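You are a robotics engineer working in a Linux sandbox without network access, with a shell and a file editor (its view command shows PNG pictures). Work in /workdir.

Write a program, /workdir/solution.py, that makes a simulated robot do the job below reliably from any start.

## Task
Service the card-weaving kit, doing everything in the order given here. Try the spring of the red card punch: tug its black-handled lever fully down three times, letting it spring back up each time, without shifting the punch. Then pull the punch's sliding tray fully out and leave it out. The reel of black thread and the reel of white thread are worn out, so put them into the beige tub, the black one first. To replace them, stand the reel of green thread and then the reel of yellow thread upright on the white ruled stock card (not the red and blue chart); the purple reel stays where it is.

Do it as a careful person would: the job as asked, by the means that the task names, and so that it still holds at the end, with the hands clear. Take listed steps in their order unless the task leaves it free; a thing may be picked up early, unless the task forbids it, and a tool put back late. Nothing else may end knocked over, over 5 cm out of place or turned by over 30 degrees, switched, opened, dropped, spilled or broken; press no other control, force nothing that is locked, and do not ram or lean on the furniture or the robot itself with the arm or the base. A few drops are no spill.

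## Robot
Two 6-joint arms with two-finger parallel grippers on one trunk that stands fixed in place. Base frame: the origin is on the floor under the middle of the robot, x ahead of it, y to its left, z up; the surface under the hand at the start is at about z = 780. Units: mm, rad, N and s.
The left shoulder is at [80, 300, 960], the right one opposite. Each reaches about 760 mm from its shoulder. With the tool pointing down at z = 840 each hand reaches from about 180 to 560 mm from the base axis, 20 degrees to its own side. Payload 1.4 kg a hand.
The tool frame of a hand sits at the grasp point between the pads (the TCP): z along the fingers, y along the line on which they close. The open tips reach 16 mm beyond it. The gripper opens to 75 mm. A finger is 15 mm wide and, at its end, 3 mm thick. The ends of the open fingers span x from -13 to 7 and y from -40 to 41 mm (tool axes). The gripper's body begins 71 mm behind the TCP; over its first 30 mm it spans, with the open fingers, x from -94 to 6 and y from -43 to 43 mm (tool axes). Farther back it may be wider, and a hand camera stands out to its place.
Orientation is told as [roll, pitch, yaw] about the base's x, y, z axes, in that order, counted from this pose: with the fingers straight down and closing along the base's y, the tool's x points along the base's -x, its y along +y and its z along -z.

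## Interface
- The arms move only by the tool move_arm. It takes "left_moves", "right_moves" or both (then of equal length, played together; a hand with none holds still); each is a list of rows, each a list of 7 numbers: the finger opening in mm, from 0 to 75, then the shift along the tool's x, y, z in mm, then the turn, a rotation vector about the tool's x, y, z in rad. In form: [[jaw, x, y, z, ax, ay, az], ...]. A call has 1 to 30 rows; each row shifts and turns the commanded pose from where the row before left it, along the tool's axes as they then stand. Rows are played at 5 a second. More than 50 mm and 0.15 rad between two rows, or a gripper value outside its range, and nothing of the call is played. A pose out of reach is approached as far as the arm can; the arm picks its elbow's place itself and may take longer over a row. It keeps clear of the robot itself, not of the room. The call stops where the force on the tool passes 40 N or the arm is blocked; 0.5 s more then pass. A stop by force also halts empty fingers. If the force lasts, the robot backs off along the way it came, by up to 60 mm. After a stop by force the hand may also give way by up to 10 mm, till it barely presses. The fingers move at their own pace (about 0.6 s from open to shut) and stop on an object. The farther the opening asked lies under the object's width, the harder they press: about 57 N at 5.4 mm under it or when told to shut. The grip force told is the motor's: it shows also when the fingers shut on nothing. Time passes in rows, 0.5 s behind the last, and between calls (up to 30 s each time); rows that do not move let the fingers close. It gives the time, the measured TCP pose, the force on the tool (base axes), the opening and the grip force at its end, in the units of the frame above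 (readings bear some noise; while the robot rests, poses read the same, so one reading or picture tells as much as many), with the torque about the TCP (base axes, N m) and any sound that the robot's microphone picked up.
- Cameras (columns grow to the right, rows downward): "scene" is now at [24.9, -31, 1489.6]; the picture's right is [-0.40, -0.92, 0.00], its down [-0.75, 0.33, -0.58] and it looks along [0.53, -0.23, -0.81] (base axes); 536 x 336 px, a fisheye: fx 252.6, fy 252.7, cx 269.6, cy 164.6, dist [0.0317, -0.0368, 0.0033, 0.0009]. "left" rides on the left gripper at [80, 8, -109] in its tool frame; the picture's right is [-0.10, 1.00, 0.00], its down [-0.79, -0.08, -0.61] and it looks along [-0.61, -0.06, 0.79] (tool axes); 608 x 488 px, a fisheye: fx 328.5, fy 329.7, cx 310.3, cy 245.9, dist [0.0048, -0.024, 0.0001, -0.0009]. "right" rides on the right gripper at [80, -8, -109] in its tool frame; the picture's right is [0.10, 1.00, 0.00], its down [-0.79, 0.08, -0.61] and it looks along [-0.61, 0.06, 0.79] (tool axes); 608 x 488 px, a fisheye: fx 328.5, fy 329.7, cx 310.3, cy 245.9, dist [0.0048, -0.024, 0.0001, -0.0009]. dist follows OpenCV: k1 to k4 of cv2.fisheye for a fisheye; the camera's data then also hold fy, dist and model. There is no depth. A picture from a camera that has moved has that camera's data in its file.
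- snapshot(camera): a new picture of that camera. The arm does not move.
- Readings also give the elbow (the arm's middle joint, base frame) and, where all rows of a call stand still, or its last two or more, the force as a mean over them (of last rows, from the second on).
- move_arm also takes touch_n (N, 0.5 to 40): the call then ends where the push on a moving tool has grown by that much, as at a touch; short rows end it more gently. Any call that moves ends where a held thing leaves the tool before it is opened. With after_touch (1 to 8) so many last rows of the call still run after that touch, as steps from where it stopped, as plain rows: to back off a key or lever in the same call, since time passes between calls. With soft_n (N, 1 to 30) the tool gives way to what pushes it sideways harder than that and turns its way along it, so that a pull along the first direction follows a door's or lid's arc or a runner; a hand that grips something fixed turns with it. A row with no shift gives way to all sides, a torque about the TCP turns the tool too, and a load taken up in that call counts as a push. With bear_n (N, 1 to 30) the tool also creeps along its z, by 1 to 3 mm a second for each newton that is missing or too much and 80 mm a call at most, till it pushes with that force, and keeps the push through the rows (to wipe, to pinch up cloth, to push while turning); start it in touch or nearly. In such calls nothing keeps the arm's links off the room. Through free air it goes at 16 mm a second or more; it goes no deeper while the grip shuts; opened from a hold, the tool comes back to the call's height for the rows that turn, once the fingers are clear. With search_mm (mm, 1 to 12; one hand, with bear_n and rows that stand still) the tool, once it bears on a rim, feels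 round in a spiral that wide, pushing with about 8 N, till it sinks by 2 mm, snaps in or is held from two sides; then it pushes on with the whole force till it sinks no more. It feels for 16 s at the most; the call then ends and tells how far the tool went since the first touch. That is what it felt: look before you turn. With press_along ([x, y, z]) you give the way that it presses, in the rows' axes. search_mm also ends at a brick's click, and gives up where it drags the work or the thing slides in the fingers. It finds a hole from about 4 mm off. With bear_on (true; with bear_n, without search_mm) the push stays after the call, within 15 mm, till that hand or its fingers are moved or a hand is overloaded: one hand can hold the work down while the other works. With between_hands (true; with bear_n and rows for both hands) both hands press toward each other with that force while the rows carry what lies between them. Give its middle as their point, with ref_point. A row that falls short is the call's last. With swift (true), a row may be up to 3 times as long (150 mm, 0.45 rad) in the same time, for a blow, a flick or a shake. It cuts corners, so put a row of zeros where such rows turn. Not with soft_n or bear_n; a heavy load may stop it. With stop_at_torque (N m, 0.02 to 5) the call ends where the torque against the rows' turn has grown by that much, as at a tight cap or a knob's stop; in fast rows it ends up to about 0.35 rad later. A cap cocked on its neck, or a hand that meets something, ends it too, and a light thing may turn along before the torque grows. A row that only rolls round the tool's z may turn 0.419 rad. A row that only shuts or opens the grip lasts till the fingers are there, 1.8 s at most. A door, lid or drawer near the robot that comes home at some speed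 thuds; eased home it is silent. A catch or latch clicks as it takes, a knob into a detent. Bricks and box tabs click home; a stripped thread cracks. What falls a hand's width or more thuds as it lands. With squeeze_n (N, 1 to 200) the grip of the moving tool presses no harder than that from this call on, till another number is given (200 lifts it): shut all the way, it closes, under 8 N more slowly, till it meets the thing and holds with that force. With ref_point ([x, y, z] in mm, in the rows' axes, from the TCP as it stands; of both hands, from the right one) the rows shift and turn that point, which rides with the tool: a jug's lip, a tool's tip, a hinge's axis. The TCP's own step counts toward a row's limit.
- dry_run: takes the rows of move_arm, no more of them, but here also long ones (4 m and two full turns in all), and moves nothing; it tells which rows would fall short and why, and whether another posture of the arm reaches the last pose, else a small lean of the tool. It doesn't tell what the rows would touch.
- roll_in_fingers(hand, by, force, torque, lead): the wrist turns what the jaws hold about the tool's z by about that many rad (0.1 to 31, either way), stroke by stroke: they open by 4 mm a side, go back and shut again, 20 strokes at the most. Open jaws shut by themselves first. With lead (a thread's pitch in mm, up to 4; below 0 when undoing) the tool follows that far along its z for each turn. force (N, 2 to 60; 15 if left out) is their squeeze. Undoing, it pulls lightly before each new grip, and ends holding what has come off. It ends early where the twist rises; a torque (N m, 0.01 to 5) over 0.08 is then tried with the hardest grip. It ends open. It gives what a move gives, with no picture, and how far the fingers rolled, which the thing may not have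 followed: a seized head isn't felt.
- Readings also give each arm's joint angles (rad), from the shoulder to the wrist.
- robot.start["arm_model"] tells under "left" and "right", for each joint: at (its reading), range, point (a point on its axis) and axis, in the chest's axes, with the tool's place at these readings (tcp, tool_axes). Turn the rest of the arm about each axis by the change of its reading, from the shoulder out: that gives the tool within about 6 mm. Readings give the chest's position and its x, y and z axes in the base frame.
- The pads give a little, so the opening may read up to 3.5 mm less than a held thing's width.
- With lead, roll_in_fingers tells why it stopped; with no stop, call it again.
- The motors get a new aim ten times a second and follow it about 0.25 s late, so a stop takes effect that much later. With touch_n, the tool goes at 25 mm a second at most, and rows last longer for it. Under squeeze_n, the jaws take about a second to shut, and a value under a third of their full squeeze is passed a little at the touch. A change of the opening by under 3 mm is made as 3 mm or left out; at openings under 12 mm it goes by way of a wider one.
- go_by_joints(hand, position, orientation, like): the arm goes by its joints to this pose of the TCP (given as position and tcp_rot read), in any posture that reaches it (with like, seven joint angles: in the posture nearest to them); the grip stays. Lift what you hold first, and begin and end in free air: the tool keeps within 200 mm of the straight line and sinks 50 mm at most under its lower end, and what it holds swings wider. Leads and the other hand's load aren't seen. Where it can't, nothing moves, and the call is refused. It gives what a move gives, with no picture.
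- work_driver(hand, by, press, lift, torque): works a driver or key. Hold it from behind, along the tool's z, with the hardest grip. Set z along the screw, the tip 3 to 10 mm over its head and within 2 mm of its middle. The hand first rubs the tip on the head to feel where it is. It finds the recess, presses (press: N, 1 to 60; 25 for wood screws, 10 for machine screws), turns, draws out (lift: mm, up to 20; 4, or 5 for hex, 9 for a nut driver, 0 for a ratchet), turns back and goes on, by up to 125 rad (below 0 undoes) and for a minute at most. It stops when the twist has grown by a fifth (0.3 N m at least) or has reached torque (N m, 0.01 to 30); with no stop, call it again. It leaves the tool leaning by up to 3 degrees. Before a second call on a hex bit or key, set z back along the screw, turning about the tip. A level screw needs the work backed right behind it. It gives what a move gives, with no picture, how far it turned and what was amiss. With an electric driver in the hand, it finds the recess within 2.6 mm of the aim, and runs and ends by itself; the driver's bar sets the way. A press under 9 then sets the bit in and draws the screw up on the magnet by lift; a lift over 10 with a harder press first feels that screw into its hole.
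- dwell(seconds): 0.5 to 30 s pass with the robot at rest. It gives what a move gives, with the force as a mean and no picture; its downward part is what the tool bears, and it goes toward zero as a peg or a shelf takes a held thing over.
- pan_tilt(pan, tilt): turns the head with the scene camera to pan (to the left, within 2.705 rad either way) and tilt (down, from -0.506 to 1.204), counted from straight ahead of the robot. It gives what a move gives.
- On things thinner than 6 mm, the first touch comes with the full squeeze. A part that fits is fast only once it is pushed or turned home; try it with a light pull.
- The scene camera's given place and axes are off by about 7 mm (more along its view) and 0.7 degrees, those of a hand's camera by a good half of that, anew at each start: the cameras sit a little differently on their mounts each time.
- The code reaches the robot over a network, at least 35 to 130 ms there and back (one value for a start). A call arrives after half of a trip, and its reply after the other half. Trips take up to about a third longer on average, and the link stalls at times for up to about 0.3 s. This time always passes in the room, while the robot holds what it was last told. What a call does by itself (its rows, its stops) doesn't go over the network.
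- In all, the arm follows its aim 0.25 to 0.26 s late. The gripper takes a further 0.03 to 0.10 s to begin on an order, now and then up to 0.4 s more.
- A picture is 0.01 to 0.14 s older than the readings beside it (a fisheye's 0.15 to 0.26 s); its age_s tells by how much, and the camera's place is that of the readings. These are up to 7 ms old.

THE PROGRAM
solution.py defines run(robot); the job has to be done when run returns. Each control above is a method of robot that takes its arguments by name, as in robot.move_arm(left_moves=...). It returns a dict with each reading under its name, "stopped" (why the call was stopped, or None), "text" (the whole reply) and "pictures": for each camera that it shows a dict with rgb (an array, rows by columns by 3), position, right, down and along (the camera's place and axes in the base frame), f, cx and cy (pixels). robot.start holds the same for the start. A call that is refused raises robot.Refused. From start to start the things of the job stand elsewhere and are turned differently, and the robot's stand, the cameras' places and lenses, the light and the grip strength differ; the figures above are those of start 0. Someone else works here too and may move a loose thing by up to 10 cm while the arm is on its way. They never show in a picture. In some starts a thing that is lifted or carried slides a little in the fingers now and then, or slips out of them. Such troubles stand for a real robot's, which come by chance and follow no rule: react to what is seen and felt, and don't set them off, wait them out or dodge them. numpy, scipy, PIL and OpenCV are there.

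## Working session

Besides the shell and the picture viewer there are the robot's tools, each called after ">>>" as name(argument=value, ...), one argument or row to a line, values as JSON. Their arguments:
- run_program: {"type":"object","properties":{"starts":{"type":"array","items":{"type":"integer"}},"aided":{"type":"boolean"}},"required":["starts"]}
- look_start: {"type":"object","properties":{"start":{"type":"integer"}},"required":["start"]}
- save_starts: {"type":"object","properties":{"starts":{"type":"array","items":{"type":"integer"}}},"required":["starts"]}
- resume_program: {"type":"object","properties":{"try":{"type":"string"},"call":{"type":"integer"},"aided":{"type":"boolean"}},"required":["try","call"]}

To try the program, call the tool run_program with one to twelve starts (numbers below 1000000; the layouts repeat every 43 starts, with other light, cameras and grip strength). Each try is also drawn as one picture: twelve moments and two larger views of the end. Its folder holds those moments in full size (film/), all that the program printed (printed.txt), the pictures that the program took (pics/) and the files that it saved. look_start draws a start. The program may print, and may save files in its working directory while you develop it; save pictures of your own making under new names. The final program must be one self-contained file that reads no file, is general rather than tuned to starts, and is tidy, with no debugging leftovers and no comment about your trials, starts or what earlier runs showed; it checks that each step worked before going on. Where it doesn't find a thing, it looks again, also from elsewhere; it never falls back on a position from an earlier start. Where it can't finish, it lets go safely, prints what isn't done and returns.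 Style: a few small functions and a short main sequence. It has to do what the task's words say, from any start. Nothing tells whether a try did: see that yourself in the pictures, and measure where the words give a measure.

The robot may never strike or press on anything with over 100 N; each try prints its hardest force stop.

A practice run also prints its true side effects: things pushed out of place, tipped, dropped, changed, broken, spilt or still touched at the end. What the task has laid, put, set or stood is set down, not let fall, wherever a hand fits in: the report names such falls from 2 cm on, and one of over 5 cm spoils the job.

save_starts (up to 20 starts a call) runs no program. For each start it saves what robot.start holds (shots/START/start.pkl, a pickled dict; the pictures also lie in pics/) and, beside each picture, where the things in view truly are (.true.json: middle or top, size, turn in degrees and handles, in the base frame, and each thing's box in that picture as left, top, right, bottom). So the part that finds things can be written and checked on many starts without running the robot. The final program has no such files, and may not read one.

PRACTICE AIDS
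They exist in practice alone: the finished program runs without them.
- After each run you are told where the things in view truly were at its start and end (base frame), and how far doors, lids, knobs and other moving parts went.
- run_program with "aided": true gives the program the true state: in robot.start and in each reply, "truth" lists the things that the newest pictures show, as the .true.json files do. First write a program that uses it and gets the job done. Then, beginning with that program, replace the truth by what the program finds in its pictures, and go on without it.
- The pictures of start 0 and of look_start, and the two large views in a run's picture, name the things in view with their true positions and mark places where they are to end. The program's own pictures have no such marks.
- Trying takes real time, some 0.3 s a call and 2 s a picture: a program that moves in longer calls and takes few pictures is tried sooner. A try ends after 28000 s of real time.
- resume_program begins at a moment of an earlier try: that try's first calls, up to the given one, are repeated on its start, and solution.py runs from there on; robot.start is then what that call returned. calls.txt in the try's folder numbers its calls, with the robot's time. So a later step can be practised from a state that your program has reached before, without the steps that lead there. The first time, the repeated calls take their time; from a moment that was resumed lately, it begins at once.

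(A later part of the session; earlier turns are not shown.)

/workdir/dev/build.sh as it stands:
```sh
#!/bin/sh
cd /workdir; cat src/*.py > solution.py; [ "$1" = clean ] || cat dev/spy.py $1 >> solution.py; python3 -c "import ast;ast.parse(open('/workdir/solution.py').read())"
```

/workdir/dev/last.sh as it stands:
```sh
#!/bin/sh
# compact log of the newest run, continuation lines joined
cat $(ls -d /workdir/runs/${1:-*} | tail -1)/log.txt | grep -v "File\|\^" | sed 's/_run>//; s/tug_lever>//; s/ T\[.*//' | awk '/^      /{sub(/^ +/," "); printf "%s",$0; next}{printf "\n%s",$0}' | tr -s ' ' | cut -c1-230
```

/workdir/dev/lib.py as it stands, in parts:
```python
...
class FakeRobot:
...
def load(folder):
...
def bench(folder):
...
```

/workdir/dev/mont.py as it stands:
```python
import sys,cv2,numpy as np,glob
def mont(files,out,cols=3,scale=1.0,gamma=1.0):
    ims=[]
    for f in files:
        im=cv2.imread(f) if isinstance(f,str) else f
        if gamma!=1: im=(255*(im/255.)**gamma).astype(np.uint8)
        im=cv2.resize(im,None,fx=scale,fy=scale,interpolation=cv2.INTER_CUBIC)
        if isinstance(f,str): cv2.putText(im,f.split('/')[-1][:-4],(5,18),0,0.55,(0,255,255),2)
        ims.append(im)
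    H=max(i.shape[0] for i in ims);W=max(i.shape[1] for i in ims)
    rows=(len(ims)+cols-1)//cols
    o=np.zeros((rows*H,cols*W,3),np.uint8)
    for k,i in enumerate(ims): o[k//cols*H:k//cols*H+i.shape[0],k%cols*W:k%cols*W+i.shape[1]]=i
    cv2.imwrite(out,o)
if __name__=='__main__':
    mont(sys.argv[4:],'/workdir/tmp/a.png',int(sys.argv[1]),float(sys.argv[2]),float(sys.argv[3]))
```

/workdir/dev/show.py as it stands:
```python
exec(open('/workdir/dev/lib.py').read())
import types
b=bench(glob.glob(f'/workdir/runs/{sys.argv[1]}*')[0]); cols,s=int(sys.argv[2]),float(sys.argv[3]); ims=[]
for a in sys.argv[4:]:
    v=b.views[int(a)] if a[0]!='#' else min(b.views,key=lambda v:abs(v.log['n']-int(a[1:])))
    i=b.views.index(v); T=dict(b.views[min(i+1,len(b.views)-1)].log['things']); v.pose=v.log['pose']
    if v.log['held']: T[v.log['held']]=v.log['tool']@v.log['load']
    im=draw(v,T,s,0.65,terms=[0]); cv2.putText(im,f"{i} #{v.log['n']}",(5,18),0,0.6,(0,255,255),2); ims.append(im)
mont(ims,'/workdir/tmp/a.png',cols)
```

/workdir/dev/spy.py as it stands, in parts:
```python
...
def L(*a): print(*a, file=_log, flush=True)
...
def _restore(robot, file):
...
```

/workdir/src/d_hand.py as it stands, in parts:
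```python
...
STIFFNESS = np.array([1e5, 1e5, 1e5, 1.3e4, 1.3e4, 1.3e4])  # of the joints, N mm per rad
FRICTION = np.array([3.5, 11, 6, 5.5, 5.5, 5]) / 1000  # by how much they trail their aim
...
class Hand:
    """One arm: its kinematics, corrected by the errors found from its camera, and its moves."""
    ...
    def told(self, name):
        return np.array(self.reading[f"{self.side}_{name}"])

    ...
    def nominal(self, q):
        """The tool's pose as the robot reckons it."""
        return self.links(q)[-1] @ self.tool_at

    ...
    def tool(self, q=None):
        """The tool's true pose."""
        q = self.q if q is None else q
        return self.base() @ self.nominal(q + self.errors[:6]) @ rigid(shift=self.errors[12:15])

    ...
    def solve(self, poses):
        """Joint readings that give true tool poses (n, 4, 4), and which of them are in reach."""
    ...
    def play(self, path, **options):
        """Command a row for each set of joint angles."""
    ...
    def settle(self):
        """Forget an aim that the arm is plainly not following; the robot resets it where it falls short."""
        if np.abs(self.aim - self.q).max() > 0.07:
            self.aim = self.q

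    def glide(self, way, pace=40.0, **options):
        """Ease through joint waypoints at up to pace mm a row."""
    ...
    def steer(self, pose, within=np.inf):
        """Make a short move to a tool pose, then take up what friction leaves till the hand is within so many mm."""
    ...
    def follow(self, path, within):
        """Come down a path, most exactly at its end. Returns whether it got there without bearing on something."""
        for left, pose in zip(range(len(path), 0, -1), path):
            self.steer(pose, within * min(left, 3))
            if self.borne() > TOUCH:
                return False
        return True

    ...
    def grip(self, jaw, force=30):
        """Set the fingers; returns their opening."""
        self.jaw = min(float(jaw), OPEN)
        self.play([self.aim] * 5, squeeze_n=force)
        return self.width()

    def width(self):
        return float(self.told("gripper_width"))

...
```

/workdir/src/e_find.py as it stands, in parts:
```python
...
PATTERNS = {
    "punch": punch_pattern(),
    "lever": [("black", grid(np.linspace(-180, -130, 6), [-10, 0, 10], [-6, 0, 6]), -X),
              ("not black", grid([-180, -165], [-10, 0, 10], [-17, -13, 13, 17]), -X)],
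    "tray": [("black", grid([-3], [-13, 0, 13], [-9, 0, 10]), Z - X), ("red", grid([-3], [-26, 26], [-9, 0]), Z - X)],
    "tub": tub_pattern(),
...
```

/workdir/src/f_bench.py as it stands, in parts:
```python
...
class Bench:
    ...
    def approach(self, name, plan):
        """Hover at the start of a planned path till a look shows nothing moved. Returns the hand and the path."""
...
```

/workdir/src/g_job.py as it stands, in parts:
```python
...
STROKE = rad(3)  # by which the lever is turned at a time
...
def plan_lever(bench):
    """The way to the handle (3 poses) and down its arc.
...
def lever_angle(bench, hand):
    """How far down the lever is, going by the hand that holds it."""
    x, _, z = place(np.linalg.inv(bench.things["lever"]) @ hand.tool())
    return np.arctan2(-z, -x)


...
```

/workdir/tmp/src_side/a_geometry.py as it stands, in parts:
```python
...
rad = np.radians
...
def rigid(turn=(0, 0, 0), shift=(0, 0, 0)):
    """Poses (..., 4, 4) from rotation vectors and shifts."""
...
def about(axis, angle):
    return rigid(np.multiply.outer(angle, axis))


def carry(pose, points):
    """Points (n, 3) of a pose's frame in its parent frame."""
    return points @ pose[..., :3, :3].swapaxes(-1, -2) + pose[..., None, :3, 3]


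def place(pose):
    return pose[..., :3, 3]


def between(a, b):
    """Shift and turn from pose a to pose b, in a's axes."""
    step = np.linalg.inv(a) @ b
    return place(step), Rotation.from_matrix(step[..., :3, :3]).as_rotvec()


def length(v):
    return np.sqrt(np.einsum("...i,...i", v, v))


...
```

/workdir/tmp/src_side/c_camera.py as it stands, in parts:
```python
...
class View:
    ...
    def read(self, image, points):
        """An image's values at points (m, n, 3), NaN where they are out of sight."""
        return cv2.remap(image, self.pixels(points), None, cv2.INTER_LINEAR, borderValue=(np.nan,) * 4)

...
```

```bash
cd /workdir && sed -n 74,76p runs/033_start24/calls.txt | cut -c1-600; cat > tmp/r3.py <<'E'
exec(open('/workdir/dev/lib.py').read())
for run in ('032_start24','033_start24','033_start20'):
    d=pickle.load(open(f'runs/{run}/bench.pkl','rb')); h=Hand(FakeRobot(d['start']),'left'); out=[]
    for p in d['plays']:
        if 'haul' in p['where']:
            s,t=between(h.nominal(p['q']),h.nominal(p['aim'])); out.append(f"{p['n']}:{length(s):.0f}/{length(t)*100:.0f}")
    print(run,' '.join(out))
print(d['plays'][-60]['q'])
E
python3 tmp/r3.py; grep -h STOP runs/033_start20/log.txt | cut -c1-40; grep -h "STOP" runs/02[5-9]*/log.txt runs/030*/log.txt | sed 's/.*STOP//' | sort | uniq -c | sort -rn | head
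```

```text
74 121.4 s move_arm
75 123.4 s move_arm
76 125.5 s dwell
032_start24 74:11/2 75:21/5 76:31/8 77:47/11 78:64/15 79:70/16 80:76/19 81:88/20 82:98/22 83:100/22 84:99/23 85:96/23 100:13/2 101:20/4 102:29/6 103:47/9 104:61/13 105:69/15 106:73/16 107:86/19 108:98/21 109:97/22 110:93/21 111:91/19
033_start24 69:13/3 70:23/6 71:38/11 72:49/13 73:60/15 74:74/19 93:12/2 94:22/5 95:34/9 96:48/13 97:63/17 98:73/19 99:87/22 100:94/23 101:100/25 120:13/2 121:24/6 122:38/10 123:52/13 124:63/17 125:79/19 126:91/22 127:98/24 128:106/26 148:12/2 149:20/5 150:35/9 151:50/14 152:62/16 153:76/20 172:12/2 173:20/5 174:38/10 175:54/14 176:63/17 177:78/20 178:90/23 179:94/24 180:101/25
033_start20 76:12/3 77:22/5 78:38/10 79:49/13 80:61/16 102:9/2 103:20/5 104:34/9 105:50/13 106:59/16 107:76/19 108:87/22 109:94/23 110:101/25 129:11/2 130:22/4 131:33/8 132:49/13 156:8/2 157:22/5 158:35/9 159:49/13 160:62/16 185:10/2 186:22/5 187:34/10 188:48/13 189:59/15 190:72/19 191:80/20 192:88/21 193:95/23 194:105/25
[0.26 1.08 0.68 0.52 1.77 1.7 ]
#81 125s tug_lever>pull_down>haul l n4 [
#111 168s tug_lever>pull_down>haul l n4 
#113 172s recover>grip l n5 [670.1 119.8
#133 202s tug_lever>pull_down>haul l n4 
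#161 242s tug_lever>pull_down>haul l n4 
#195 290s tug_lever>pull_down>haul l n4 
#197 294s recover>grip l n5 [663.7 116.9
      3  stopped in row 5 (left hand): the arm was blocked; the commanded pose is now the measured one
      2  stopped in row 9 (left hand): the arm was blocked; the commanded pose is now the measured one
      2  stopped in row 4 (left hand): the arm was blocked; the commanded pose is now the measured one
      2  stopped in row 10 (left hand): the arm was blocked; the commanded pose is now the measured one
      1  stopped in row 9 (left hand): the held thing left the tool; the commanded pose is now the measured one
      1  stopped in row 4 (right hand): the held thing left the tool; the commanded pose is now the measured one
      1  stopped in row 30 (left hand): the arm was blocked; the commanded pose is now the measured one
      1  stopped in row 21 (left hand): the arm was blocked; the commanded pose is now the measured one
```

```bash
cd /workdir && cat > tmp/x.py <<'E'
def ang(h): return [x['now'] for x in h.reading.get('truth',()) if 'lever' in x['name']]
def haul(self, pose, direction, force, point, style):
    q, point = self.solve(pose[None])[0][0], rigid(shift=point)
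    levers = place((self.tool(q + 1e-4 * np.eye(6)) - self.tool(q)) @ point) @ direction / 1e-4
    lead = q - self.q + levers * force / STIFFNESS + FRICTION * np.tanh((q - self.q) / 0.01)
    aim=self.q+lead; _S['lead']=(self.q.copy(),aim,self.aim.copy())
    if style=='one': self.play([aim])
    elif style=='two': self.play([(aim+self.aim)/2,aim])
    elif style=='zeros': self.play([(aim+self.aim)/2,aim,aim,aim,aim,aim])
    elif style=='soft': self.glide([aim],12,soft_n=30)
    elif style=='swift': self.glide([aim],12,swift=True)
    elif style=='touch': self.glide([aim],12,touch_n=40)
    elif style=='torque': self.glide([aim],12,stop_at_torque=5)
    else: self.glide([aim],12)
    return place((pose - self.tool()) @ point) @ direction / (levers ** 2 / STIFFNESS).sum()
def _run(robot):
    b = _restore(robot, '/workdir/runs/033_start24/state59.pkl')
    for style in ('zeros','one','soft','swift','touch','torque','two'):
        h,path=b.approach("lever", lambda: plan_lever(b)); h.follow(path[1:4],3); h.grip(0,70)
        rest,force,out=b.things['lever'],3.5,[]
        try:
            for k in range(13):
                angle=lever_angle(b,h); lever=rest@about(Y,-angle)
                lack=haul(h,rest @ about(Y, -STROKE) @ np.linalg.inv(rest) @ h.tool(), -lever[:3, 2], force,place(np.linalg.inv(h.tool()) @ lever @ rigid(shift=-305 * X)),style)
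                s,t=between(h.nominal(h.q),h.nominal(h.aim)); out.append(f"{ang(h)[0]}:{length(s):.0f}/{100*length(t):.0f}/{1000*np.abs(h.aim-h.q).max():.0f}")
                if ang(h)[0]>29.2 and lack>1.5: break
                force = min(force + 0.85 + np.clip(lack, -1, 0.7), 14)
            h.glide(h.solve((rest@about(Y,-rad(np.array([20,10])))@np.linalg.inv(rest)@path[3]))[0],12)
        except Failed as e: out.append(f"STOP {ang(h)} {str(e)[22:70]}")
        L('RES',style,' '.join(out))
        h.reading=robot.dwell(seconds=1.5); h.settle(); h.grip(75); h.aim=h.q; h.steer(h.tool()@rigid(shift=-65*Z)); h.aim=h.q
E
dev/build.sh tmp/x.py
```

```text
(no output)
```

>>> resume_program(
  try="033_start24",
  call=59,
  aided=true,
)

```text
start 24: the program ran to its end; ended at 350 s after 159 calls; force stops 0; side effects: none; picture: runs/034_start24/film.png
truly, at the start (base frame, mm): card punch lever middle [767.0, 60.0, 932.0], turned to -0.0 degrees (shut 0.0, open 36.0); card punch tray middle [759.0, 60.0, 801.0], slid to 0.0 (shut 0.0, open 120.0); thread spool middle [690.0, -154.0, 805.0], turned -90.0 degrees; waste tub middle [700.0, -418.0, 828.0], turned -2.0 degrees; thread spool middle [690.0, -186.0, 805.0], turned -90.0 degrees; thread spool middle [501.0, 82.0, 801.0], turned 134.0 degrees; pasteboard stock card middle [543.0, -139.0, 780.0], turned 140.0 degrees; thread spool middle [516.0, -355.0, 801.0], turned -166.0 degrees; ink pad middle [570.0, 450.0, 788.0], turned -90.0 degrees; thread spool middle [580.0, -470.0, 801.0], turned -90.0 degrees; sponge middle [700.0, 300.0, 796.0]; bead dish middle [690.0, -170.0, 796.0], turned -90.0 degrees; rubber stamp middle [730.0, 470.0, 819.0], turned -90.0 degrees; threading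 chart middle [833.0, -280.0, 780.0], its own corners [[777.0, -190.0, 780.0], [771.0, -365.0, 780.0], [889.0, -370.0, 780.0], [895.0, -194.0, 780.0]], 100% lying open
truly, at the end (base frame, mm): card punch lever middle [759.0, 61.0, 932.0], turned to -0.0 degrees (shut 0.0, open 36.0); card punch tray middle [751.0, 61.0, 801.0], slid to 0.1 (shut 0.0, open 120.0); thread spool middle [690.0, -154.0, 805.0], turned -90.0 degrees; waste tub middle [700.0, -418.0, 828.0], turned -2.0 degrees; thread spool middle [690.0, -186.0, 805.0], turned -90.0 degrees; thread spool middle [501.0, 82.0, 801.0], turned 134.0 degrees; pasteboard stock card middle [543.0, -139.0, 780.0], turned 140.0 degrees; thread spool middle [516.0, -355.0, 801.0], turned -166.0 degrees; card punch middle [722.0, 62.0, 827.0], turned -92.0 degrees; card punch ram middle [820.0, 59.0, 839.0], slid to -0.0 (shut 0.0, open 10.0); bead dish middle [690.0, -170.0, 796.0], turned -90.0 degrees; sponge middle [700.0, 300.0, 796.0]; thread spool middle [580.0, -470.0, 801.0], turned -90.0 degrees; lace bobbin bag middle [879.0, -133.0, 789.0], turned -90.0 degrees; pliers middle [942.0, 253.0, 788.0], turned 10.0 degrees; green card blank middle [840.0, 375.0, 780.0], turned -95.0 degrees
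truly, parts that move: card punch lever turns from 0 (shut) to 36 (open) degrees: -0 at the start, -0 to 29.4 on the way, -0 at the end; card punch tray slides from 0 (shut) to 120 (open) mm: 0 at the start, 0 to 0.1 on the way, 0.1 at the end; bead box lid turns from 0 (shut) to 170 (open) degrees: -0 at the start, -0 to -0 on the way, -0 at the end; card punch ram slides from 0 (shut) to 10 (open) mm: -0 at the start, -0 to 8 on the way, -0 at the end
calls 218 pictures 7 cpu 9
```

```bash
cd /workdir && f=$(ls -d runs/* | tail -1); grep "RES\|MOVED" $f/log.txt | sed 's/#\([0-9]*\).*MOVED/\1 MOVED/' | cut -c1-300; dev/last.sh "033_start4" | awk '/== state/{n++} n==1' | head -24 | cut -c1-170
```

```text
RES zeros 7.2:16/4/25 10.2:24/7/29 13.0:31/8/34 15.9:41/11/39 18.6:56/13/41 21.5:68/16/58 24.3:75/18/64 STOP [26.4] stopped in row 6 (left hand): the arm was blocke
94 MOVED card punch [-2.  0.  1.]
95 MOVED card punch [-1.  1. -1.]
RES one 7.8:18/6/50 10.9:14/5/35 14.2:22/7/43 17.3:31/8/41 20.0:44/10/39 22.7:53/12/44 25.0:63/14/53 27.5:71/16/60 29.2:82/19/74 29.3:96/21/93
RES soft 6.7:15/5/21 9.7:21/6/25 13.0:28/8/45 15.9:37/10/38 18.7:50/12/37 21.6:61/14/55 24.3:69/16/55 26.9:76/18/61 29.2:86/20/73 29.3:99/22/94
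140 MOVED card punch [-2.  0.  0.]
RES swift 6.6:15/5/21 10.0:20/7/49 13.2:24/7/37 16.3:32/9/46 19.0:47/11/37 21.8:57/13/44 24.6:65/16/55 27.2:72/17/61 29.2:81/19/69 29.4:96/21/96
RES touch 6.2:16/5/16 9.7:23/7/45 13.0:29/8/44 16.0:35/10/42 18.7:51/12/39 21.4:62/15/47 24.4:70/17/66 27.1:76/18/65 29.2:85/20/72 29.4:99/22/94
186 MOVED card punch [-2.  1.  0.]
RES torque 7.1:16/6/41 10.4:18/6/39 13.9:24/8/50 16.7:32/8/29 19.6:47/11/37 22.2:55/13/44 24.9:64/15/52 27.4:72/17/60 29.2:83/19/72 29.4:98/22/97
RES two 7.0:15/5/29 10.2:21/7/39 13.3:26/8/35 16.4:35/10/47 19.2:49/12/39 21.9:59/14/45 24.6:68/16/56 27.4:75/18/67 29.2:85/20/74 29.4:99/22/97
== state 59
 plan_lever [] right [ 506.7 -429.2 1021.1] y61 t0 l-50 .. [ 546.7 -469.9 972.5] y64 t0 l-50 .. [ 520.7 -443.4 895.5] y62 t0 l-79 0.3s
#60 98s approach>travel>park>travel l n6 [287.5 403.7 989.4] y-0 t4 l0 F[3.4 0.7 2. ] w75.0 g0.0 lag [-7.5 -8.7 5.4 -5.8 -0.6 5.9]
#61 102s approach>travel r n14 [ 503.4 -429.3 1021. ] y60 t1 l-49 F[-5.2 -1.3 -1.7] w75.0 g0.1 lag [ 4.9 10.3 -8.4 -6. 6.6 -9.9]
#62 104s approach>grip r n5 [ 503.9 -431.4 1022.5] y60 t0 l-50 F[-4.1 -0.8 -1.8] w65.7 g0.1 lag [ 2.9 10.3 -8.4 1. 0.6 -1.9]
#63 105s approach>steer r n3 [ 507.4 -429.8 1022.7] y61 t0 l-50 F[-3.7 -0.5 -1.8] w65.7 g0.1 lag [ 4.3 10.5 -4.8 2. 1.2 0.3]
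#65 picture 19 right approach>refresh>look>view
 view 16 ties 6 0.6s
 fit punch v1 n1 [ 554.8 -474.1 780. ] yaw-45 up1.00 s0.88 moved [-0.2 -0.2 0. ] 0.1s
 best lever 0.48 [ 0. -0. -3.]
 best lever 0.44 [ 0. -0. 0.]
 update lever False
#66 110s approach>inspect>view_point>travel r n10 [ 469.1 -506.2 989.6] y47 t20 l-1 F[ 2.4 -2.5 2. ] w65.7 g0.0 lag [-3. 9.1 1.6 1.5 -4.8 4.8]
#68 picture 20 right approach>inspect>refresh>look>view
 view 17 ties 6 0.6s
 fit punch v1 n1 [ 555.8 -476. 780. ] yaw-45 up1.00 s0.79 moved [ 0.8 -2. 0. ] 0.1s
 plan_lever [] right [ 507.1 -431.6 1021.1] y61 t0 l-50 .. [ 547.5 -471.9 972.5] y64 t0 l-50 .. [ 521.2 -445.7 895.5] y63 t0 l-79 0.3s
#69 115s approach>travel r n10 [ 508.2 -433.1 1018.4] y62 t0 l-49 F[6.7 0.1 2.9] w65.7 g0.1 lag [ 8.4 -9.6 8.4 -6.6 10. -0.3]
#70 116s approach>grip r n5 [ 507.1 -435.3 1017.6] y62 t-0 l-49 F[ 4.5 -0.3 1.1] w65.7 g0.1 lag [ 8.4 -9.6 6.4 -6.6 10. -0.3]
#71 118s approach>steer r n3 [ 508.4 -429.9 1021.4] y61 t-0 l-50 F[6.8 0.2 2.1] w65.7 g0.0 lag [ 3.3 -14.2 11.7 -8.2 4.9 -0.7]
#73 picture 21 right approach>refresh>look>view
 view 18 ties 6 0.6s
 best lever 0.45 [ 0. 0. -4.5]
 best lever 0.34 [0. 0. 0.]
```

```bash
cd /workdir && grep -B3 -A1 "MOVED" runs/034_start24/log.txt | grep "^#" | sed 's/_run>//; s/ g5.*MOVED/ MOVED/' | cut -c1-150; grep plan_lever runs/034_start24/log.txt | head -2; python3 dev/show.py 033_start4 2 0.8 16 18
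```

```text
#91 141s haul l n1 [704.6  48.7 945. ] y110 t-5 l-62 F[ 6.9 -0.3 -0.3] w17.8 g58.8
#92 142s haul l n1 [700.5  48.8 936.5] y110 t-5 l-65 F[15.3 -5.1  0. ] w17.8 g59.4
#93 143s haul l n1 [695.9  49.2 927.5] y110 t-5 l-68 F[13.8 -3.4  1.4] w17.8 g59.0
#94 144s haul l n1 [691.4  49.2 919.1] y110 t-5 l-71 F[16.1 -4.6  0.3] w17.8 MOVED card punch [-2.  0.  1.]
#95 144s haul l n1 [688.5  49.5 910.8] y110 t-5 l-74 F[14.1 -3.4  2.9] w17.8 MOVED card punch [-1.  1. -1.]
#96 145s haul l n1 [686.8  49.8 904.2] y110 t-4 l-76 F[ 8.2 -1.2  6.5] w17.8 g58.8
#137 215s haul l n4 [704.4  49.3 946. ] y110 t0 l-62 F[ 4.2 -0.4  0.7] w17.8 g59.6
#138 216s haul l n4 [700.5  50.  937. ] y110 t1 l-65 F[11.2 -2.5  1. ] w17.8 g59.3
#139 218s haul l n4 [696.4  49.9 928.6] y110 t1 l-68 F[12.8 -4.8  1.3] w17.8 g59.1
#140 219s haul l n4 [692.6  49.3 921.3] y109 t1 l-70 F[10.7 -1.6  2.8] w17.8 MOVED card punch [-2.  0.  0.]
#141 220s haul l n4 [689.8  49.8 912.6] y109 t1 l-73 F[ 9.5 -2.3  5.1] w17.8 g58.6
#183 293s haul l n4 [703.2  48.6 943.9] y109 t1 l-62 F[11.  -3.5  0.9] w17.8 g58.7
#184 295s haul l n4 [698.9  48.  936.2] y109 t1 l-66 F[11.1 -3.1  0.5] w17.8 g58.5
#185 296s haul l n4 [695.   49.1 927.3] y109 t1 l-68 F[12.8 -4.   1.8] w17.8 g58.9
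#186 297s haul l n4 [691.1  48.8 919. ] y108 t2 l-71 F[11.5 -2.4  3. ] w17.8 MOVED card punch [-2.  1.  0.]
#187 299s haul l n4 [688.5  49.1 910.3] y108 t2 l-74 F[10.5 -2.   4.8] w17.8 g58.7
   plan_lever [] left [ 660.4   49.2 1010.5] y112 t0 l-60 .. [725.   48.  972.5] y110 t0 l-60 .. [687.9  48.7 895.5] y111 t0 l-79 0.3s
   plan_lever [] left [ 660.2   55.7 1010.8] y112 t-6 l-58 .. [723.2  48.1 970.8] y111 t-6 l-58 .. [686.   48.7 893.7] y111 t-5 l-79 0.3s
```

View /workdir/tmp/a.png

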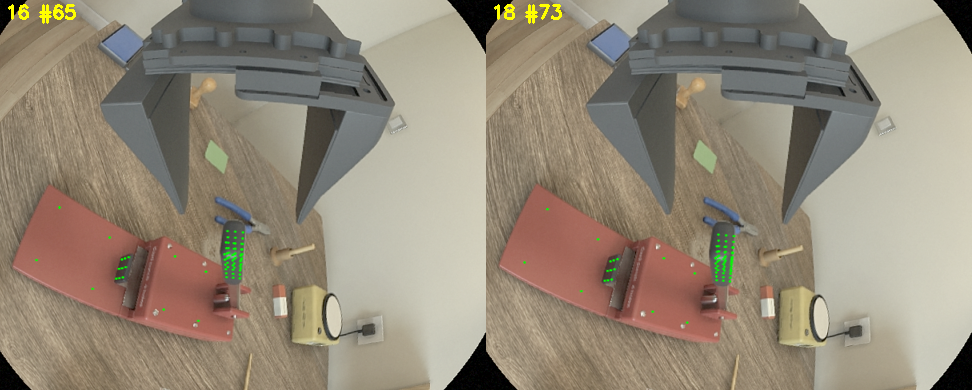

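```bash
cd /workdir && cat > tmp/x.py <<'E'
def ang(h): return [x['now'] for x in h.reading.get('truth',()) if 'lever' in x['name']]
def haul(self, pose, direction, force, point):
    q, point = self.solve(pose[None])[0][0], rigid(shift=point)
    levers = place((self.tool(q + 1e-4 * np.eye(6)) - self.tool(q)) @ point) / 1e-4
    lead = q - self.q + levers @ force / STIFFNESS + FRICTION * np.tanh((q - self.q) / 0.01)
    self.play([self.q+lead])
    return place((pose - self.tool()) @ point) @ direction / ((levers@direction) ** 2 / STIFFNESS).sum()
def state(h):
    s,t=between(h.nominal(h.q),h.nominal(h.aim)); return f"{ang(h)[0]}:{length(s):.0f}/{100*length(t):.0f}"
def _run(robot):
    b = _restore(robot, '/workdir/runs/033_start24/state59.pkl')
    for style,R in (({},295),(dict(soft_n=30),305),(dict(swift=True),315),(dict(touch_n=40),305),(dict(stop_at_torque=5),325),(None,315)):
        h,path=b.approach("lever", lambda: plan_lever(b)); h.follow(path[1:4],3); h.grip(0,70)
        rest,force,out,thrust=b.things['lever'],3.5,[],2
        try:
            for k in range(13):
                angle=lever_angle(b,h); lever=rest@about(Y,-angle); inward,_,up=lever[:3,:3].T
                lack=haul(h,rest @ about(Y, -STROKE) @ np.linalg.inv(rest) @ h.tool(), -up, thrust*inward-force*up,place(np.linalg.inv(h.tool()) @ lever @ rigid(shift=-R * X)))
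                r=h.told('wrist_force')@inward; thrust=np.clip(thrust+0.6*r,-10,14)
                out.append(f"{state(h)}/r{r:.0f}t{thrust:.0f}")
                if ang(h)[0]>29.2 and lack>1.5: break
                force = min(force + 0.85 + np.clip(lack, -1, 0.7), 14)
            out.append(f'F{force:.1f} w{h.width()} est{np.degrees(lever_angle(b,h)):.1f} HOLD')
            if style is None:
                for k in range(3): h.play([h.aim+0.003*np.array([0,1,0,1,0,0])]); out.append(state(h))
            else:
                for k in (1,6): h.play([h.aim+0.001*np.array([0,1,0,1,0,0])*(i+1) for i in range(k)],**style); out.append(state(h))
            h.glide(h.solve((rest@about(Y,-rad(np.array([20,10])))@np.linalg.inv(rest)@path[3]))[0],12)
        except Failed as e: out.append(f"STOP {ang(h)} {str(e)[22:70]}")
        L('RES',style,R,' '.join(out))
        h.reading=robot.dwell(seconds=1.5); h.settle(); h.grip(75); h.aim=h.q; h.steer(h.tool()@rigid(shift=-65*Z)); h.aim=h.q
E
dev/build.sh tmp/x.py
```

```text
(no output)
```

>>> resume_program(
  try="033_start24",
  call=59,
  aided=true,
)

```text
start 24: the program ran to its end; ended at 289 s after 143 calls; force stops 0; side effects: none; picture: runs/035_start24/film.png
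truly, at the start (base frame, mm): card punch lever middle [767.0, 60.0, 932.0], turned to -0.0 degrees (shut 0.0, open 36.0); card punch tray middle [759.0, 60.0, 801.0], slid to 0.0 (shut 0.0, open 120.0); thread spool middle [690.0, -154.0, 805.0], turned -90.0 degrees; waste tub middle [700.0, -418.0, 828.0], turned -2.0 degrees; thread spool middle [690.0, -186.0, 805.0], turned -90.0 degrees; thread spool middle [501.0, 82.0, 801.0], turned 134.0 degrees; pasteboard stock card middle [543.0, -139.0, 780.0], turned 140.0 degrees; thread spool middle [516.0, -355.0, 801.0], turned -166.0 degrees; ink pad middle [570.0, 450.0, 788.0], turned -90.0 degrees; thread spool middle [580.0, -470.0, 801.0], turned -90.0 degrees; sponge middle [700.0, 300.0, 796.0]; bead dish middle [690.0, -170.0, 796.0], turned -90.0 degrees; rubber stamp middle [730.0, 470.0, 819.0], turned -90.0 degrees; threading chart middle [833.0, -280.0, 780.0], its own corners [[777.0, -190.0, 780.0], [771.0, -365.0, 780.0], [889.0, -370.0, 780.0], [895.0, -194.0, 780.0]], 100% lying open
truly, at the end (base frame, mm): card punch lever middle [767.0, 60.0, 932.0], turned to -0.0 degrees (shut 0.0, open 36.0); card punch tray middle [758.0, 60.0, 801.0], slid to 0.0 (shut 0.0, open 120.0); thread spool middle [690.0, -154.0, 805.0], turned -90.0 degrees; waste tub middle [700.0, -418.0, 828.0], turned -2.0 degrees; thread spool middle [690.0, -186.0, 805.0], turned -90.0 degrees; thread spool middle [501.0, 82.0, 801.0], turned 134.0 degrees; pasteboard stock card middle [543.0, -139.0, 780.0], turned 140.0 degrees; thread spool middle [516.0, -355.0, 801.0], turned -166.0 degrees; card punch middle [729.0, 60.0, 827.0], turned -90.0 degrees; card punch ram middle [828.0, 60.0, 839.0], slid to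 -0.0 (shut 0.0, open 10.0); bead dish middle [690.0, -170.0, 796.0], turned -90.0 degrees; sponge middle [700.0, 300.0, 796.0]; thread spool middle [580.0, -470.0, 801.0], turned -90.0 degrees; lace bobbin bag middle [879.0, -133.0, 789.0], turned -90.0 degrees; pliers middle [942.0, 253.0, 788.0], turned 10.0 degrees; green card blank middle [840.0, 375.0, 780.0], turned -95.0 degrees
truly, parts that move: card punch lever turns from 0 (shut) to 36 (open) degrees: -0 at the start, -0 to 29.4 on the way, -0 at the end; card punch tray slides from 0 (shut) to 120 (open) mm: 0 at the start, 0 to 0 on the way, 0 at the end; card punch ram slides from 0 (shut) to 10 (open) mm: -0 at the start, -0 to 8 on the way, -0 at the end
calls 202 pictures 6 cpu 7
```

```bash
cd /workdir && f=$(ls -d runs/* | tail -1); grep "RES\|MOVED" $f/log.txt | sed 's/#\([0-9]*\) [0-9]*s \([^ ]*\).*MOVED/\1 \2 MOVED/' | cut -c1-400
```

```text
RES {} 295 7.4:24/6/r3t4 10.0:36/9/r0t4 12.8:44/11/r5t7 15.6:60/15/r-2t5 18.2:70/16/r-2t4 20.9:79/19/r-6t0 STOP [23.1] stopped in row 1 (left hand): the arm was blocke
RES {'soft_n': 30} 305 7.6:27/8/r7t6 11.0:38/11/r11t13 14.4:62/16/r-3t11 17.7:61/16/r9t14 20.8:71/17/r5t14 23.4:71/17/r-2t13 25.8:73/17/r6t14 28.2:80/19/r-3t12 29.3:84/20/r-4t9 29.3:92/21/r-6t6 F10.6 w19.1 est31.2 HOLD 29.4:93/21 29.4:99/23
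RES {'swift': True} 315 6.8:29/7/r3t4 9.2:37/9/r1t4 11.9:45/11/r0t4 14.5:54/13/r0t5 17.0:67/16/r2t6 20.0:81/20/r-14t-3 23.0:76/19/r-8t-8 26.0:81/20/r2t-6 29.2:88/22/r8t-2 STOP [29.2] stopped in row 1 (left hand): the arm was blocke
RES {'touch_n': 40} 305 7.8:27/9/r-5t-1 11.0:12/5/r14t8 14.5:41/11/r13t14 17.7:61/15/r5t14 20.8:68/17/r-2t13 23.5:67/16/r2t14 25.6:71/17/r-5t11 28.2:72/17/r2t12 29.3:81/19/r-2t10 29.3:91/21/r-3t8 F10.3 w19.6 est31.1 HOLD 29.3:91/21 29.4:97/23
RES {'stop_at_torque': 5} 325 7.3:25/8/r8t7 10.5:41/11/r5t10 13.8:51/13/r6t13 16.9:64/16/r5t14 20.2:69/17/r0t14 23.0:69/17/r2t14 25.7:71/17/r-4t11 28.2:69/17/r-2t10 29.3:75/17/r-5t7 29.3:82/18/r-3t5 F10.0 w19.4 est30.8 HOLD 29.3:84/19 29.4:89/20
RES None 315 7.8:31/9/r7t6 11.0:37/10/r4t9 14.4:49/13/r3t10 17.4:61/15/r-1t10 20.3:67/16/r1t10 23.1:71/17/r-2t9 25.9:71/17/r-3t8 28.5:73/17/r-2t7 29.3:81/19/r0t7 29.4:93/21/r-6t3 F11.1 w19.6 est30.8 HOLD 29.4:95/22 29.4:97/22 29.4:100/23
```

```bash
cd /workdir && cat > tmp/x.py <<'E'
def ang(h): return [x['now'] for x in h.reading.get('truth',()) if 'lever' in x['name']]
def dist(h,a,b):
    s,t=between(h.nominal(a),h.nominal(b)); return length(s),100*length(t)
def _run(robot):
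    b = _restore(robot, '/workdir/runs/033_start24/state59.pkl')
    for cap,gain,rows in ((8,0,1),(8,0,5),(12,0,1),(12,0,5),(16,0,1),(20,0,1),(30,0,1),(8,0.5,3),(12,0.5,3)):
        h,path=b.approach("lever", lambda: plan_lever(b)); h.follow(path[1:4],3); h.grip(0,70)
        rest,out,thrust=b.things['lever'],[],2*gain
        try:
            for k in range(30):
                angle=lever_angle(b,h); lever=rest@about(Y,-angle); inward,_,up=lever[:3,:3].T
                pose=rest @ about(Y, -STROKE) @ np.linalg.inv(rest) @ h.tool(); point=rigid(shift=place(np.linalg.inv(h.tool()) @ lever @ rigid(shift=-295 * X)))
                q=h.solve(pose[None])[0][0]; levers = place((h.tool(q + 1e-4 * np.eye(6)) - h.tool(q)) @ point) / 1e-4
                aim=q+levers@(thrust*inward-(4+0.27*np.degrees(angle))*up)/STIFFNESS+ FRICTION * np.tanh((q - h.q) / 0.01)
                c=dist(h,h.aim,aim); aim=h.aim+(aim-h.aim)/max(1,c[0]/cap if dist(h,h.q,h.aim)[0]>40 else 1); c=dist(h,h.aim,aim); q0=h.q; lag0=(h.aim-h.q)
                note=f"{c[0]:.0f},{c[1]:.0f}"
                h.play(np.linspace(h.aim,aim,rows+1)[1:])
                thrust=np.clip(thrust+gain*h.told('wrist_force')@inward,-10,14)
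                if dist(h,h.q,h.aim)[0]>65: out.append(f"{note}>{dist(h,q0,h.q)[0]:.0f}@{dist(h,h.q,h.aim)[0]:.0f}")
                if ang(h)[0]>29.2 and dist(h,q0,h.q)[0]<2.5: break
            out.append(f'w{h.width()} {ang(h)} n{k}')
            h.glide(h.solve((rest@about(Y,-rad(np.array([20,10])))@np.linalg.inv(rest)@path[3]))[0],12)
        except Failed as e: out.append(f"{note} STOP {ang(h)} {lag0*1000} {(aim-q0)*1000}")
        L('RES',cap,gain,rows,' '.join(out))
        h.reading=robot.dwell(seconds=1.5); h.settle(); h.grip(75); h.aim=h.q; h.steer(h.tool()@rigid(shift=-65*Z)); h.aim=h.q
E
dev/build.sh tmp/x.py
```

```text
(no output)
```

>>> resume_program(
  try="033_start24",
  call=59,
  aided=true,
)

```text
start 24: the program ran to its end; ended at 168 s after 54 calls; force stops 1, the hardest at 40 N; side effects: none; picture: runs/036_start24/film.png
truly, at the start (base frame, mm): card punch lever middle [767.0, 60.0, 932.0], turned to -0.0 degrees (shut 0.0, open 36.0); card punch tray middle [759.0, 60.0, 801.0], slid to 0.0 (shut 0.0, open 120.0); thread spool middle [690.0, -154.0, 805.0], turned -90.0 degrees; waste tub middle [700.0, -418.0, 828.0], turned -2.0 degrees; thread spool middle [690.0, -186.0, 805.0], turned -90.0 degrees; thread spool middle [501.0, 82.0, 801.0], turned 134.0 degrees; pasteboard stock card middle [543.0, -139.0, 780.0], turned 140.0 degrees; thread spool middle [516.0, -355.0, 801.0], turned -166.0 degrees; ink pad middle [570.0, 450.0, 788.0], turned -90.0 degrees; thread spool middle [580.0, -470.0, 801.0], turned -90.0 degrees; sponge middle [700.0, 300.0, 796.0]; bead dish middle [690.0, -170.0, 796.0], turned -90.0 degrees; rubber stamp middle [730.0, 470.0, 819.0], turned -90.0 degrees; threading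 chart middle [833.0, -280.0, 780.0], its own corners [[777.0, -190.0, 780.0], [771.0, -365.0, 780.0], [889.0, -370.0, 780.0], [895.0, -194.0, 780.0]], 100% lying open
truly, at the end (base frame, mm): card punch lever middle [766.0, 60.0, 932.0], turned to -0.0 degrees (shut 0.0, open 36.0); card punch tray middle [757.0, 60.0, 801.0], slid to 0.2 (shut 0.0, open 120.0); thread spool middle [690.0, -154.0, 805.0], turned -90.0 degrees; waste tub middle [700.0, -418.0, 828.0], turned -2.0 degrees; thread spool middle [690.0, -186.0, 805.0], turned -90.0 degrees; thread spool middle [501.0, 82.0, 801.0], turned 134.0 degrees; pasteboard stock card middle [543.0, -139.0, 780.0], turned 140.0 degrees; thread spool middle [516.0, -355.0, 801.0], turned -166.0 degrees; card punch middle [728.0, 60.0, 827.0], turned -90.0 degrees; card punch ram middle [827.0, 60.0, 839.0], slid to -0.0 (shut 0.0, open 10.0); bead dish middle [690.0, -170.0, 796.0], turned -90.0 degrees; sponge middle [700.0, 300.0, 796.0]; lace bobbin bag middle [879.0, -133.0, 789.0], turned -90.0 degrees; pliers middle [942.0, 253.0, 788.0], turned 10.0 degrees; thread spool middle [580.0, -470.0, 801.0], turned -90.0 degrees; green card blank middle [840.0, 375.0, 780.0], turned -95.0 degrees
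truly, parts that move: card punch lever turns from 0 (shut) to 36 (open) degrees: -0 at the start, -0 to 29.2 on the way, -0 at the end; card punch tray slides from 0 (shut) to 120 (open) mm: 0 at the start, 0 to 0.2 on the way, 0.2 at the end; card punch ram slides from 0 (shut) to 10 (open) mm: -0 at the start, -0 to 8 on the way, -0 at the end
ocess_time() - t, *a, **k); return r
                                 ~~~^^^^^^^^^
  File "solution.py", line 412, in play
    raise Failed(f"the {self.side} arm stopped: {self.reading['stopped']}")
<run_path>.Failed: the left arm stopped: stopped in row 4 (left hand): the force on the tool passed its limit at 40 N (the readings are from after the stop); the commanded pose is now the measured one

calls 113 pictures 2 cpu 3
```

```bash
cd /workdir && f=$(ls -d runs/* | tail -1); grep "RES" $f/log.txt | tr -s ' '| cut -c1-400; grep -c MOVED $f/log.txt
```

```text
RES 8 0 1 8,1>3@66 8,1>3@72 8,1>5@74 8,1>5@78 8,1 STOP [22.4] [ 9.3 59.3 42.6 67.7 -0.3 -37.8] [ 10.5 73.7 62. 22. 3.7 -46.8]
RES 8 0 5 8,1>3@67 8,1>5@71 8,1>4@75 8,1>3@80 8,2>6@82 8,2>3@88 8,2>6@90 8,2>5@93 8,2>3@98 8,3 STOP [29.2] [ 7.7 78.3 43.8 98.3 0.4 -51.7] [ 7.7 111.7 46.9 32.3 1.7 -68.4]
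1
```

```bash
cd /workdir && grep "^#" runs/036_start24/log.txt | tail -5 | sed 's/_run>//' | cut -c1-170; python3 - <<'E'
exec(open('/workdir/dev/lib.py').read())
d=pickle.load(open('runs/036_start24/bench.pkl','rb'))
for p in d['plays'][-4:]: print(p['n'],p['q'],(p['aim']-p['q'])*1000)
for run in ('032_start24','033_start24','033_start20','036_start24'):
    d=pickle.load(open(f'runs/{run}/bench.pkl','rb')); P=d['plays']; k=0
    for a,b in zip(P,P[1:]):
        if b['n']-a['n']>1 and ('haul' in a['where'] or a['where'].endswith('_run')) and np.abs(a['aim']-a['q']).max()>.05: print(run,a['n'],a['q'],((a['aim']-a['q'])*1000).round(),a['F'],a['T'])
E
```

```text
#108 159s _run l n5 [684.7  48.9 892. ] y108 t-3 l-79 F[10.  -2.   7.5] w17.8 g58.6
#109 160s _run l n5 [684.5  49.4 888.9] y107 t-2 l-81 F[ 6.4 -1.9  7.9] w17.8 g59.2
#110 162s _run l n5 [685.6  49.6 891.4] y111 t-6 l-83 F[ 3.3 -0.1  1.9] w18.5 g58.9 STOP stopped in row 5 (left hand): the arm was blocked; the commanded pose is now the 
#112 167s grip l n5 [692.8  49.5 941.5] y-156 t-99 l-87 F[ 3.7 -0.8  3.1] w75.0 g2.2
#113 168s steer l n8 [682.7  50.7 931.8] y-173 t-82 l-87 F[-1.6  2.1 -0.4] w74.8 g0.1 STOP stopped in row 4 (left hand): the force on the tool passed its limit at 40 N (t
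107 [ 0.36  0.99  1.48 -0.63  1.81  1.62] [  5.79  68.82  41.14  96.     0.3  -48.95]
108 [ 0.36  1.02  1.49 -0.69  1.81  1.61] [  4.4   71.23  40.93 102.53   1.32 -50.71]
109 [ 0.36  1.03  1.5  -0.74  1.81  1.6 ] [  5.22  78.3   43.84  98.34   0.41 -51.69]
112 [ 0.36  1.02  1.47 -0.89  1.83  1.61] [-0.44 26.   25.   89.   -8.   -8.  ]
032_start24 85 [ 0.3   1.37  1.29 -1.33  1.55  1.48] [  7.  85.  33.  96. -23. -76.] [-8.9  4.3 16.1] [0.72 2.31 0.12]
032_start24 111 [ 0.36  1.38  1.3  -1.32  1.29 -1.67] [  4.  99.  20.  80. -29. -51.] [-10.5   4.1  17.8] [ 0.14  1.85 -0.18]
033_start24 74 [ 0.38  0.95  1.36 -0.35  1.9   1.67] [  8.  52.  39.  80.   0. -32.] [ 1.1 -0.7  8.2] [0.13 0.78 0.25]
033_start24 101 [ 0.36  0.98  1.49 -0.61  1.8   1.62] [  8.  79.  39. 114.   2. -54.] [14.  -3.5  6.3] [-0.07  0.86 -0.21]
033_start24 128 [ 0.37  1.    1.47 -0.62  1.83  1.62] [  8.  81.  54. 101.   0. -57.] [ 9.1 -1.8  7.6] [-0.01  0.99 -0.1 ]
033_start24 153 [ 0.38  0.93  1.32 -0.23  1.91  1.68] [ 10.  47.  48.  85.  -1. -40.] [4.1 1.1 6.7] [-0.09  0.64 -0.23]
033_start24 180 [ 0.4   1.01  1.48 -0.65  1.94  1.62] [  7.  78.  47. 108.   4. -43.] [14.4 -3.   7.6] [ 0.04  1.01 -0.04]
033_start20 80 [ 0.25  0.91  1.32 -0.16  1.7   1.64] [  6.  42.  31.  74.  -1. -39.] [ 8.3 -1.9  5.6] [ 0.    0.78 -0.08]
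033_start20 110 [ 0.29  0.97  1.52 -0.59  1.84  1.61] [  5.  77.  50. 104.  -1. -48.] [13.4 -2.8  6.1] [0.04 1.01 0.  ]
033_start20 132 [0.27 0.92 1.15 0.1  1.79 1.67] [  7.  26.  34.  61.  -0. -28.] [ 5.5 -0.9  5.9] [-0.1   0.33  0.1 ]
033_start20 160 [ 0.28  0.91  1.26 -0.05  1.82  1.67] [  6.  35.  45.  71.  -4. -36.] [2.  2.  6.2] [-0.16  0.49 -0.17]
033_start20 194 [ 0.29  1.01  1.57 -0.74  1.83  1.58] [  3.  88.  44. 106.   1. -47.] [14.7 -3.   7.8] [ 0.14  1.46 -0.01]
036_start24 80 [ 0.38  0.96  1.39 -0.41  1.91  1.66] [  7.  59.  43.  68.  -0. -38.] [-1.5  0.4  9.1] [0.03 0.79 0.18]
036_start24 109 [ 0.36  1.03  1.5  -0.74  1.81  1.6 ] [  5.  78.  44.  98.   0. -52.] [ 6.4 -1.9  7.9] [ 0.07  1.25 -0.07]
```

```bash
cd /workdir && cat > tmp/r4.py <<'E'
exec(open('/workdir/dev/lib.py').read())
for run in sys.argv[1:]:
    b=bench(glob.glob(f'runs/{run}*')[0]); k=0
    for i,v in enumerate(b.views[16:],16):
        v.pose=v.log['pose']
        if abs(v.log['tool'][2,1])<0.5 or i+1>=len(b.views) or k>=2: continue
        k+=1; P=b.views[i+1].log['things']['lever']
        if run.startswith('033_start4'): P=P@rigid(shift=-3*Z)
        t=v.read(v.tones,carry(P,PATTERNS['lever'][0][1])[None])[0]; o=v.read(v.tones,carry(P,PATTERNS['lever'][1][1])[None])[0]
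        print(run,i,'in',np.nanpercentile(t[:,:3],[10,50,90],axis=0).T.round(2).tolist(),'out',np.nanpercentile(o[:,:3],[10,50,90],axis=0).T.round(2).tolist())
E
python3 tmp/r4.py 033_start4 033_start19 033_start20 033_start24
```

```text
033_start4 16 in [[-0.74, -0.4, -0.15], [-0.23, -0.18, -0.06], [0.13, 0.24, 0.28]] out [[-0.07, 0.06, 0.22], [-0.05, -0.01, 0.01], [-0.05, -0.01, 0.03]]
033_start4 18 in [[-0.62, -0.36, -0.23], [-0.23, -0.17, -0.08], [0.19, 0.23, 0.28]] out [[-0.13, 0.06, 0.23], [-0.05, -0.01, 0.0], [-0.03, -0.01, 0.02]]
033_start19 16 in [[-1.0, -0.64, -0.44], [-0.17, -0.14, 0.08], [0.04, 0.14, 0.17]] out [[-0.29, -0.07, 0.08], [-0.01, 0.01, 0.55], [-0.06, -0.02, 0.04]]
033_start19 17 in [[-1.14, -0.68, -0.46], [-0.18, -0.13, 0.14], [0.03, 0.14, 0.19]] out [[-0.31, -0.14, 0.01], [-0.0, 0.03, 0.55], [-0.15, -0.03, 0.03]]
033_start20 16 in [[-0.93, -0.63, -0.44], [-0.2, -0.05, 0.22], [0.0, 0.19, 0.28]] out [[-0.15, -0.02, 0.17], [-0.09, -0.03, 0.01], [-0.04, -0.0, 0.09]]
033_start20 17 in [[-0.89, -0.6, -0.48], [-0.2, -0.12, 0.18], [0.03, 0.21, 0.28]] out [[-0.31, 0.03, 0.11], [-0.06, -0.02, 0.01], [-0.05, -0.0, 0.05]]
033_start24 16 in [[-1.0, -0.73, -0.49], [-0.18, -0.06, 0.2], [-0.0, 0.18, 0.26]] out [[-0.27, 0.02, 0.09], [-0.1, -0.02, 0.01], [-0.04, -0.0, 0.14]]
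033_start24 17 in [[-0.95, -0.63, -0.37], [-0.21, -0.09, 0.26], [0.03, 0.18, 0.26]] out [[-0.22, 0.02, 0.16], [-0.06, -0.01, 0.04], [-0.03, -0.0, 0.1]]
```

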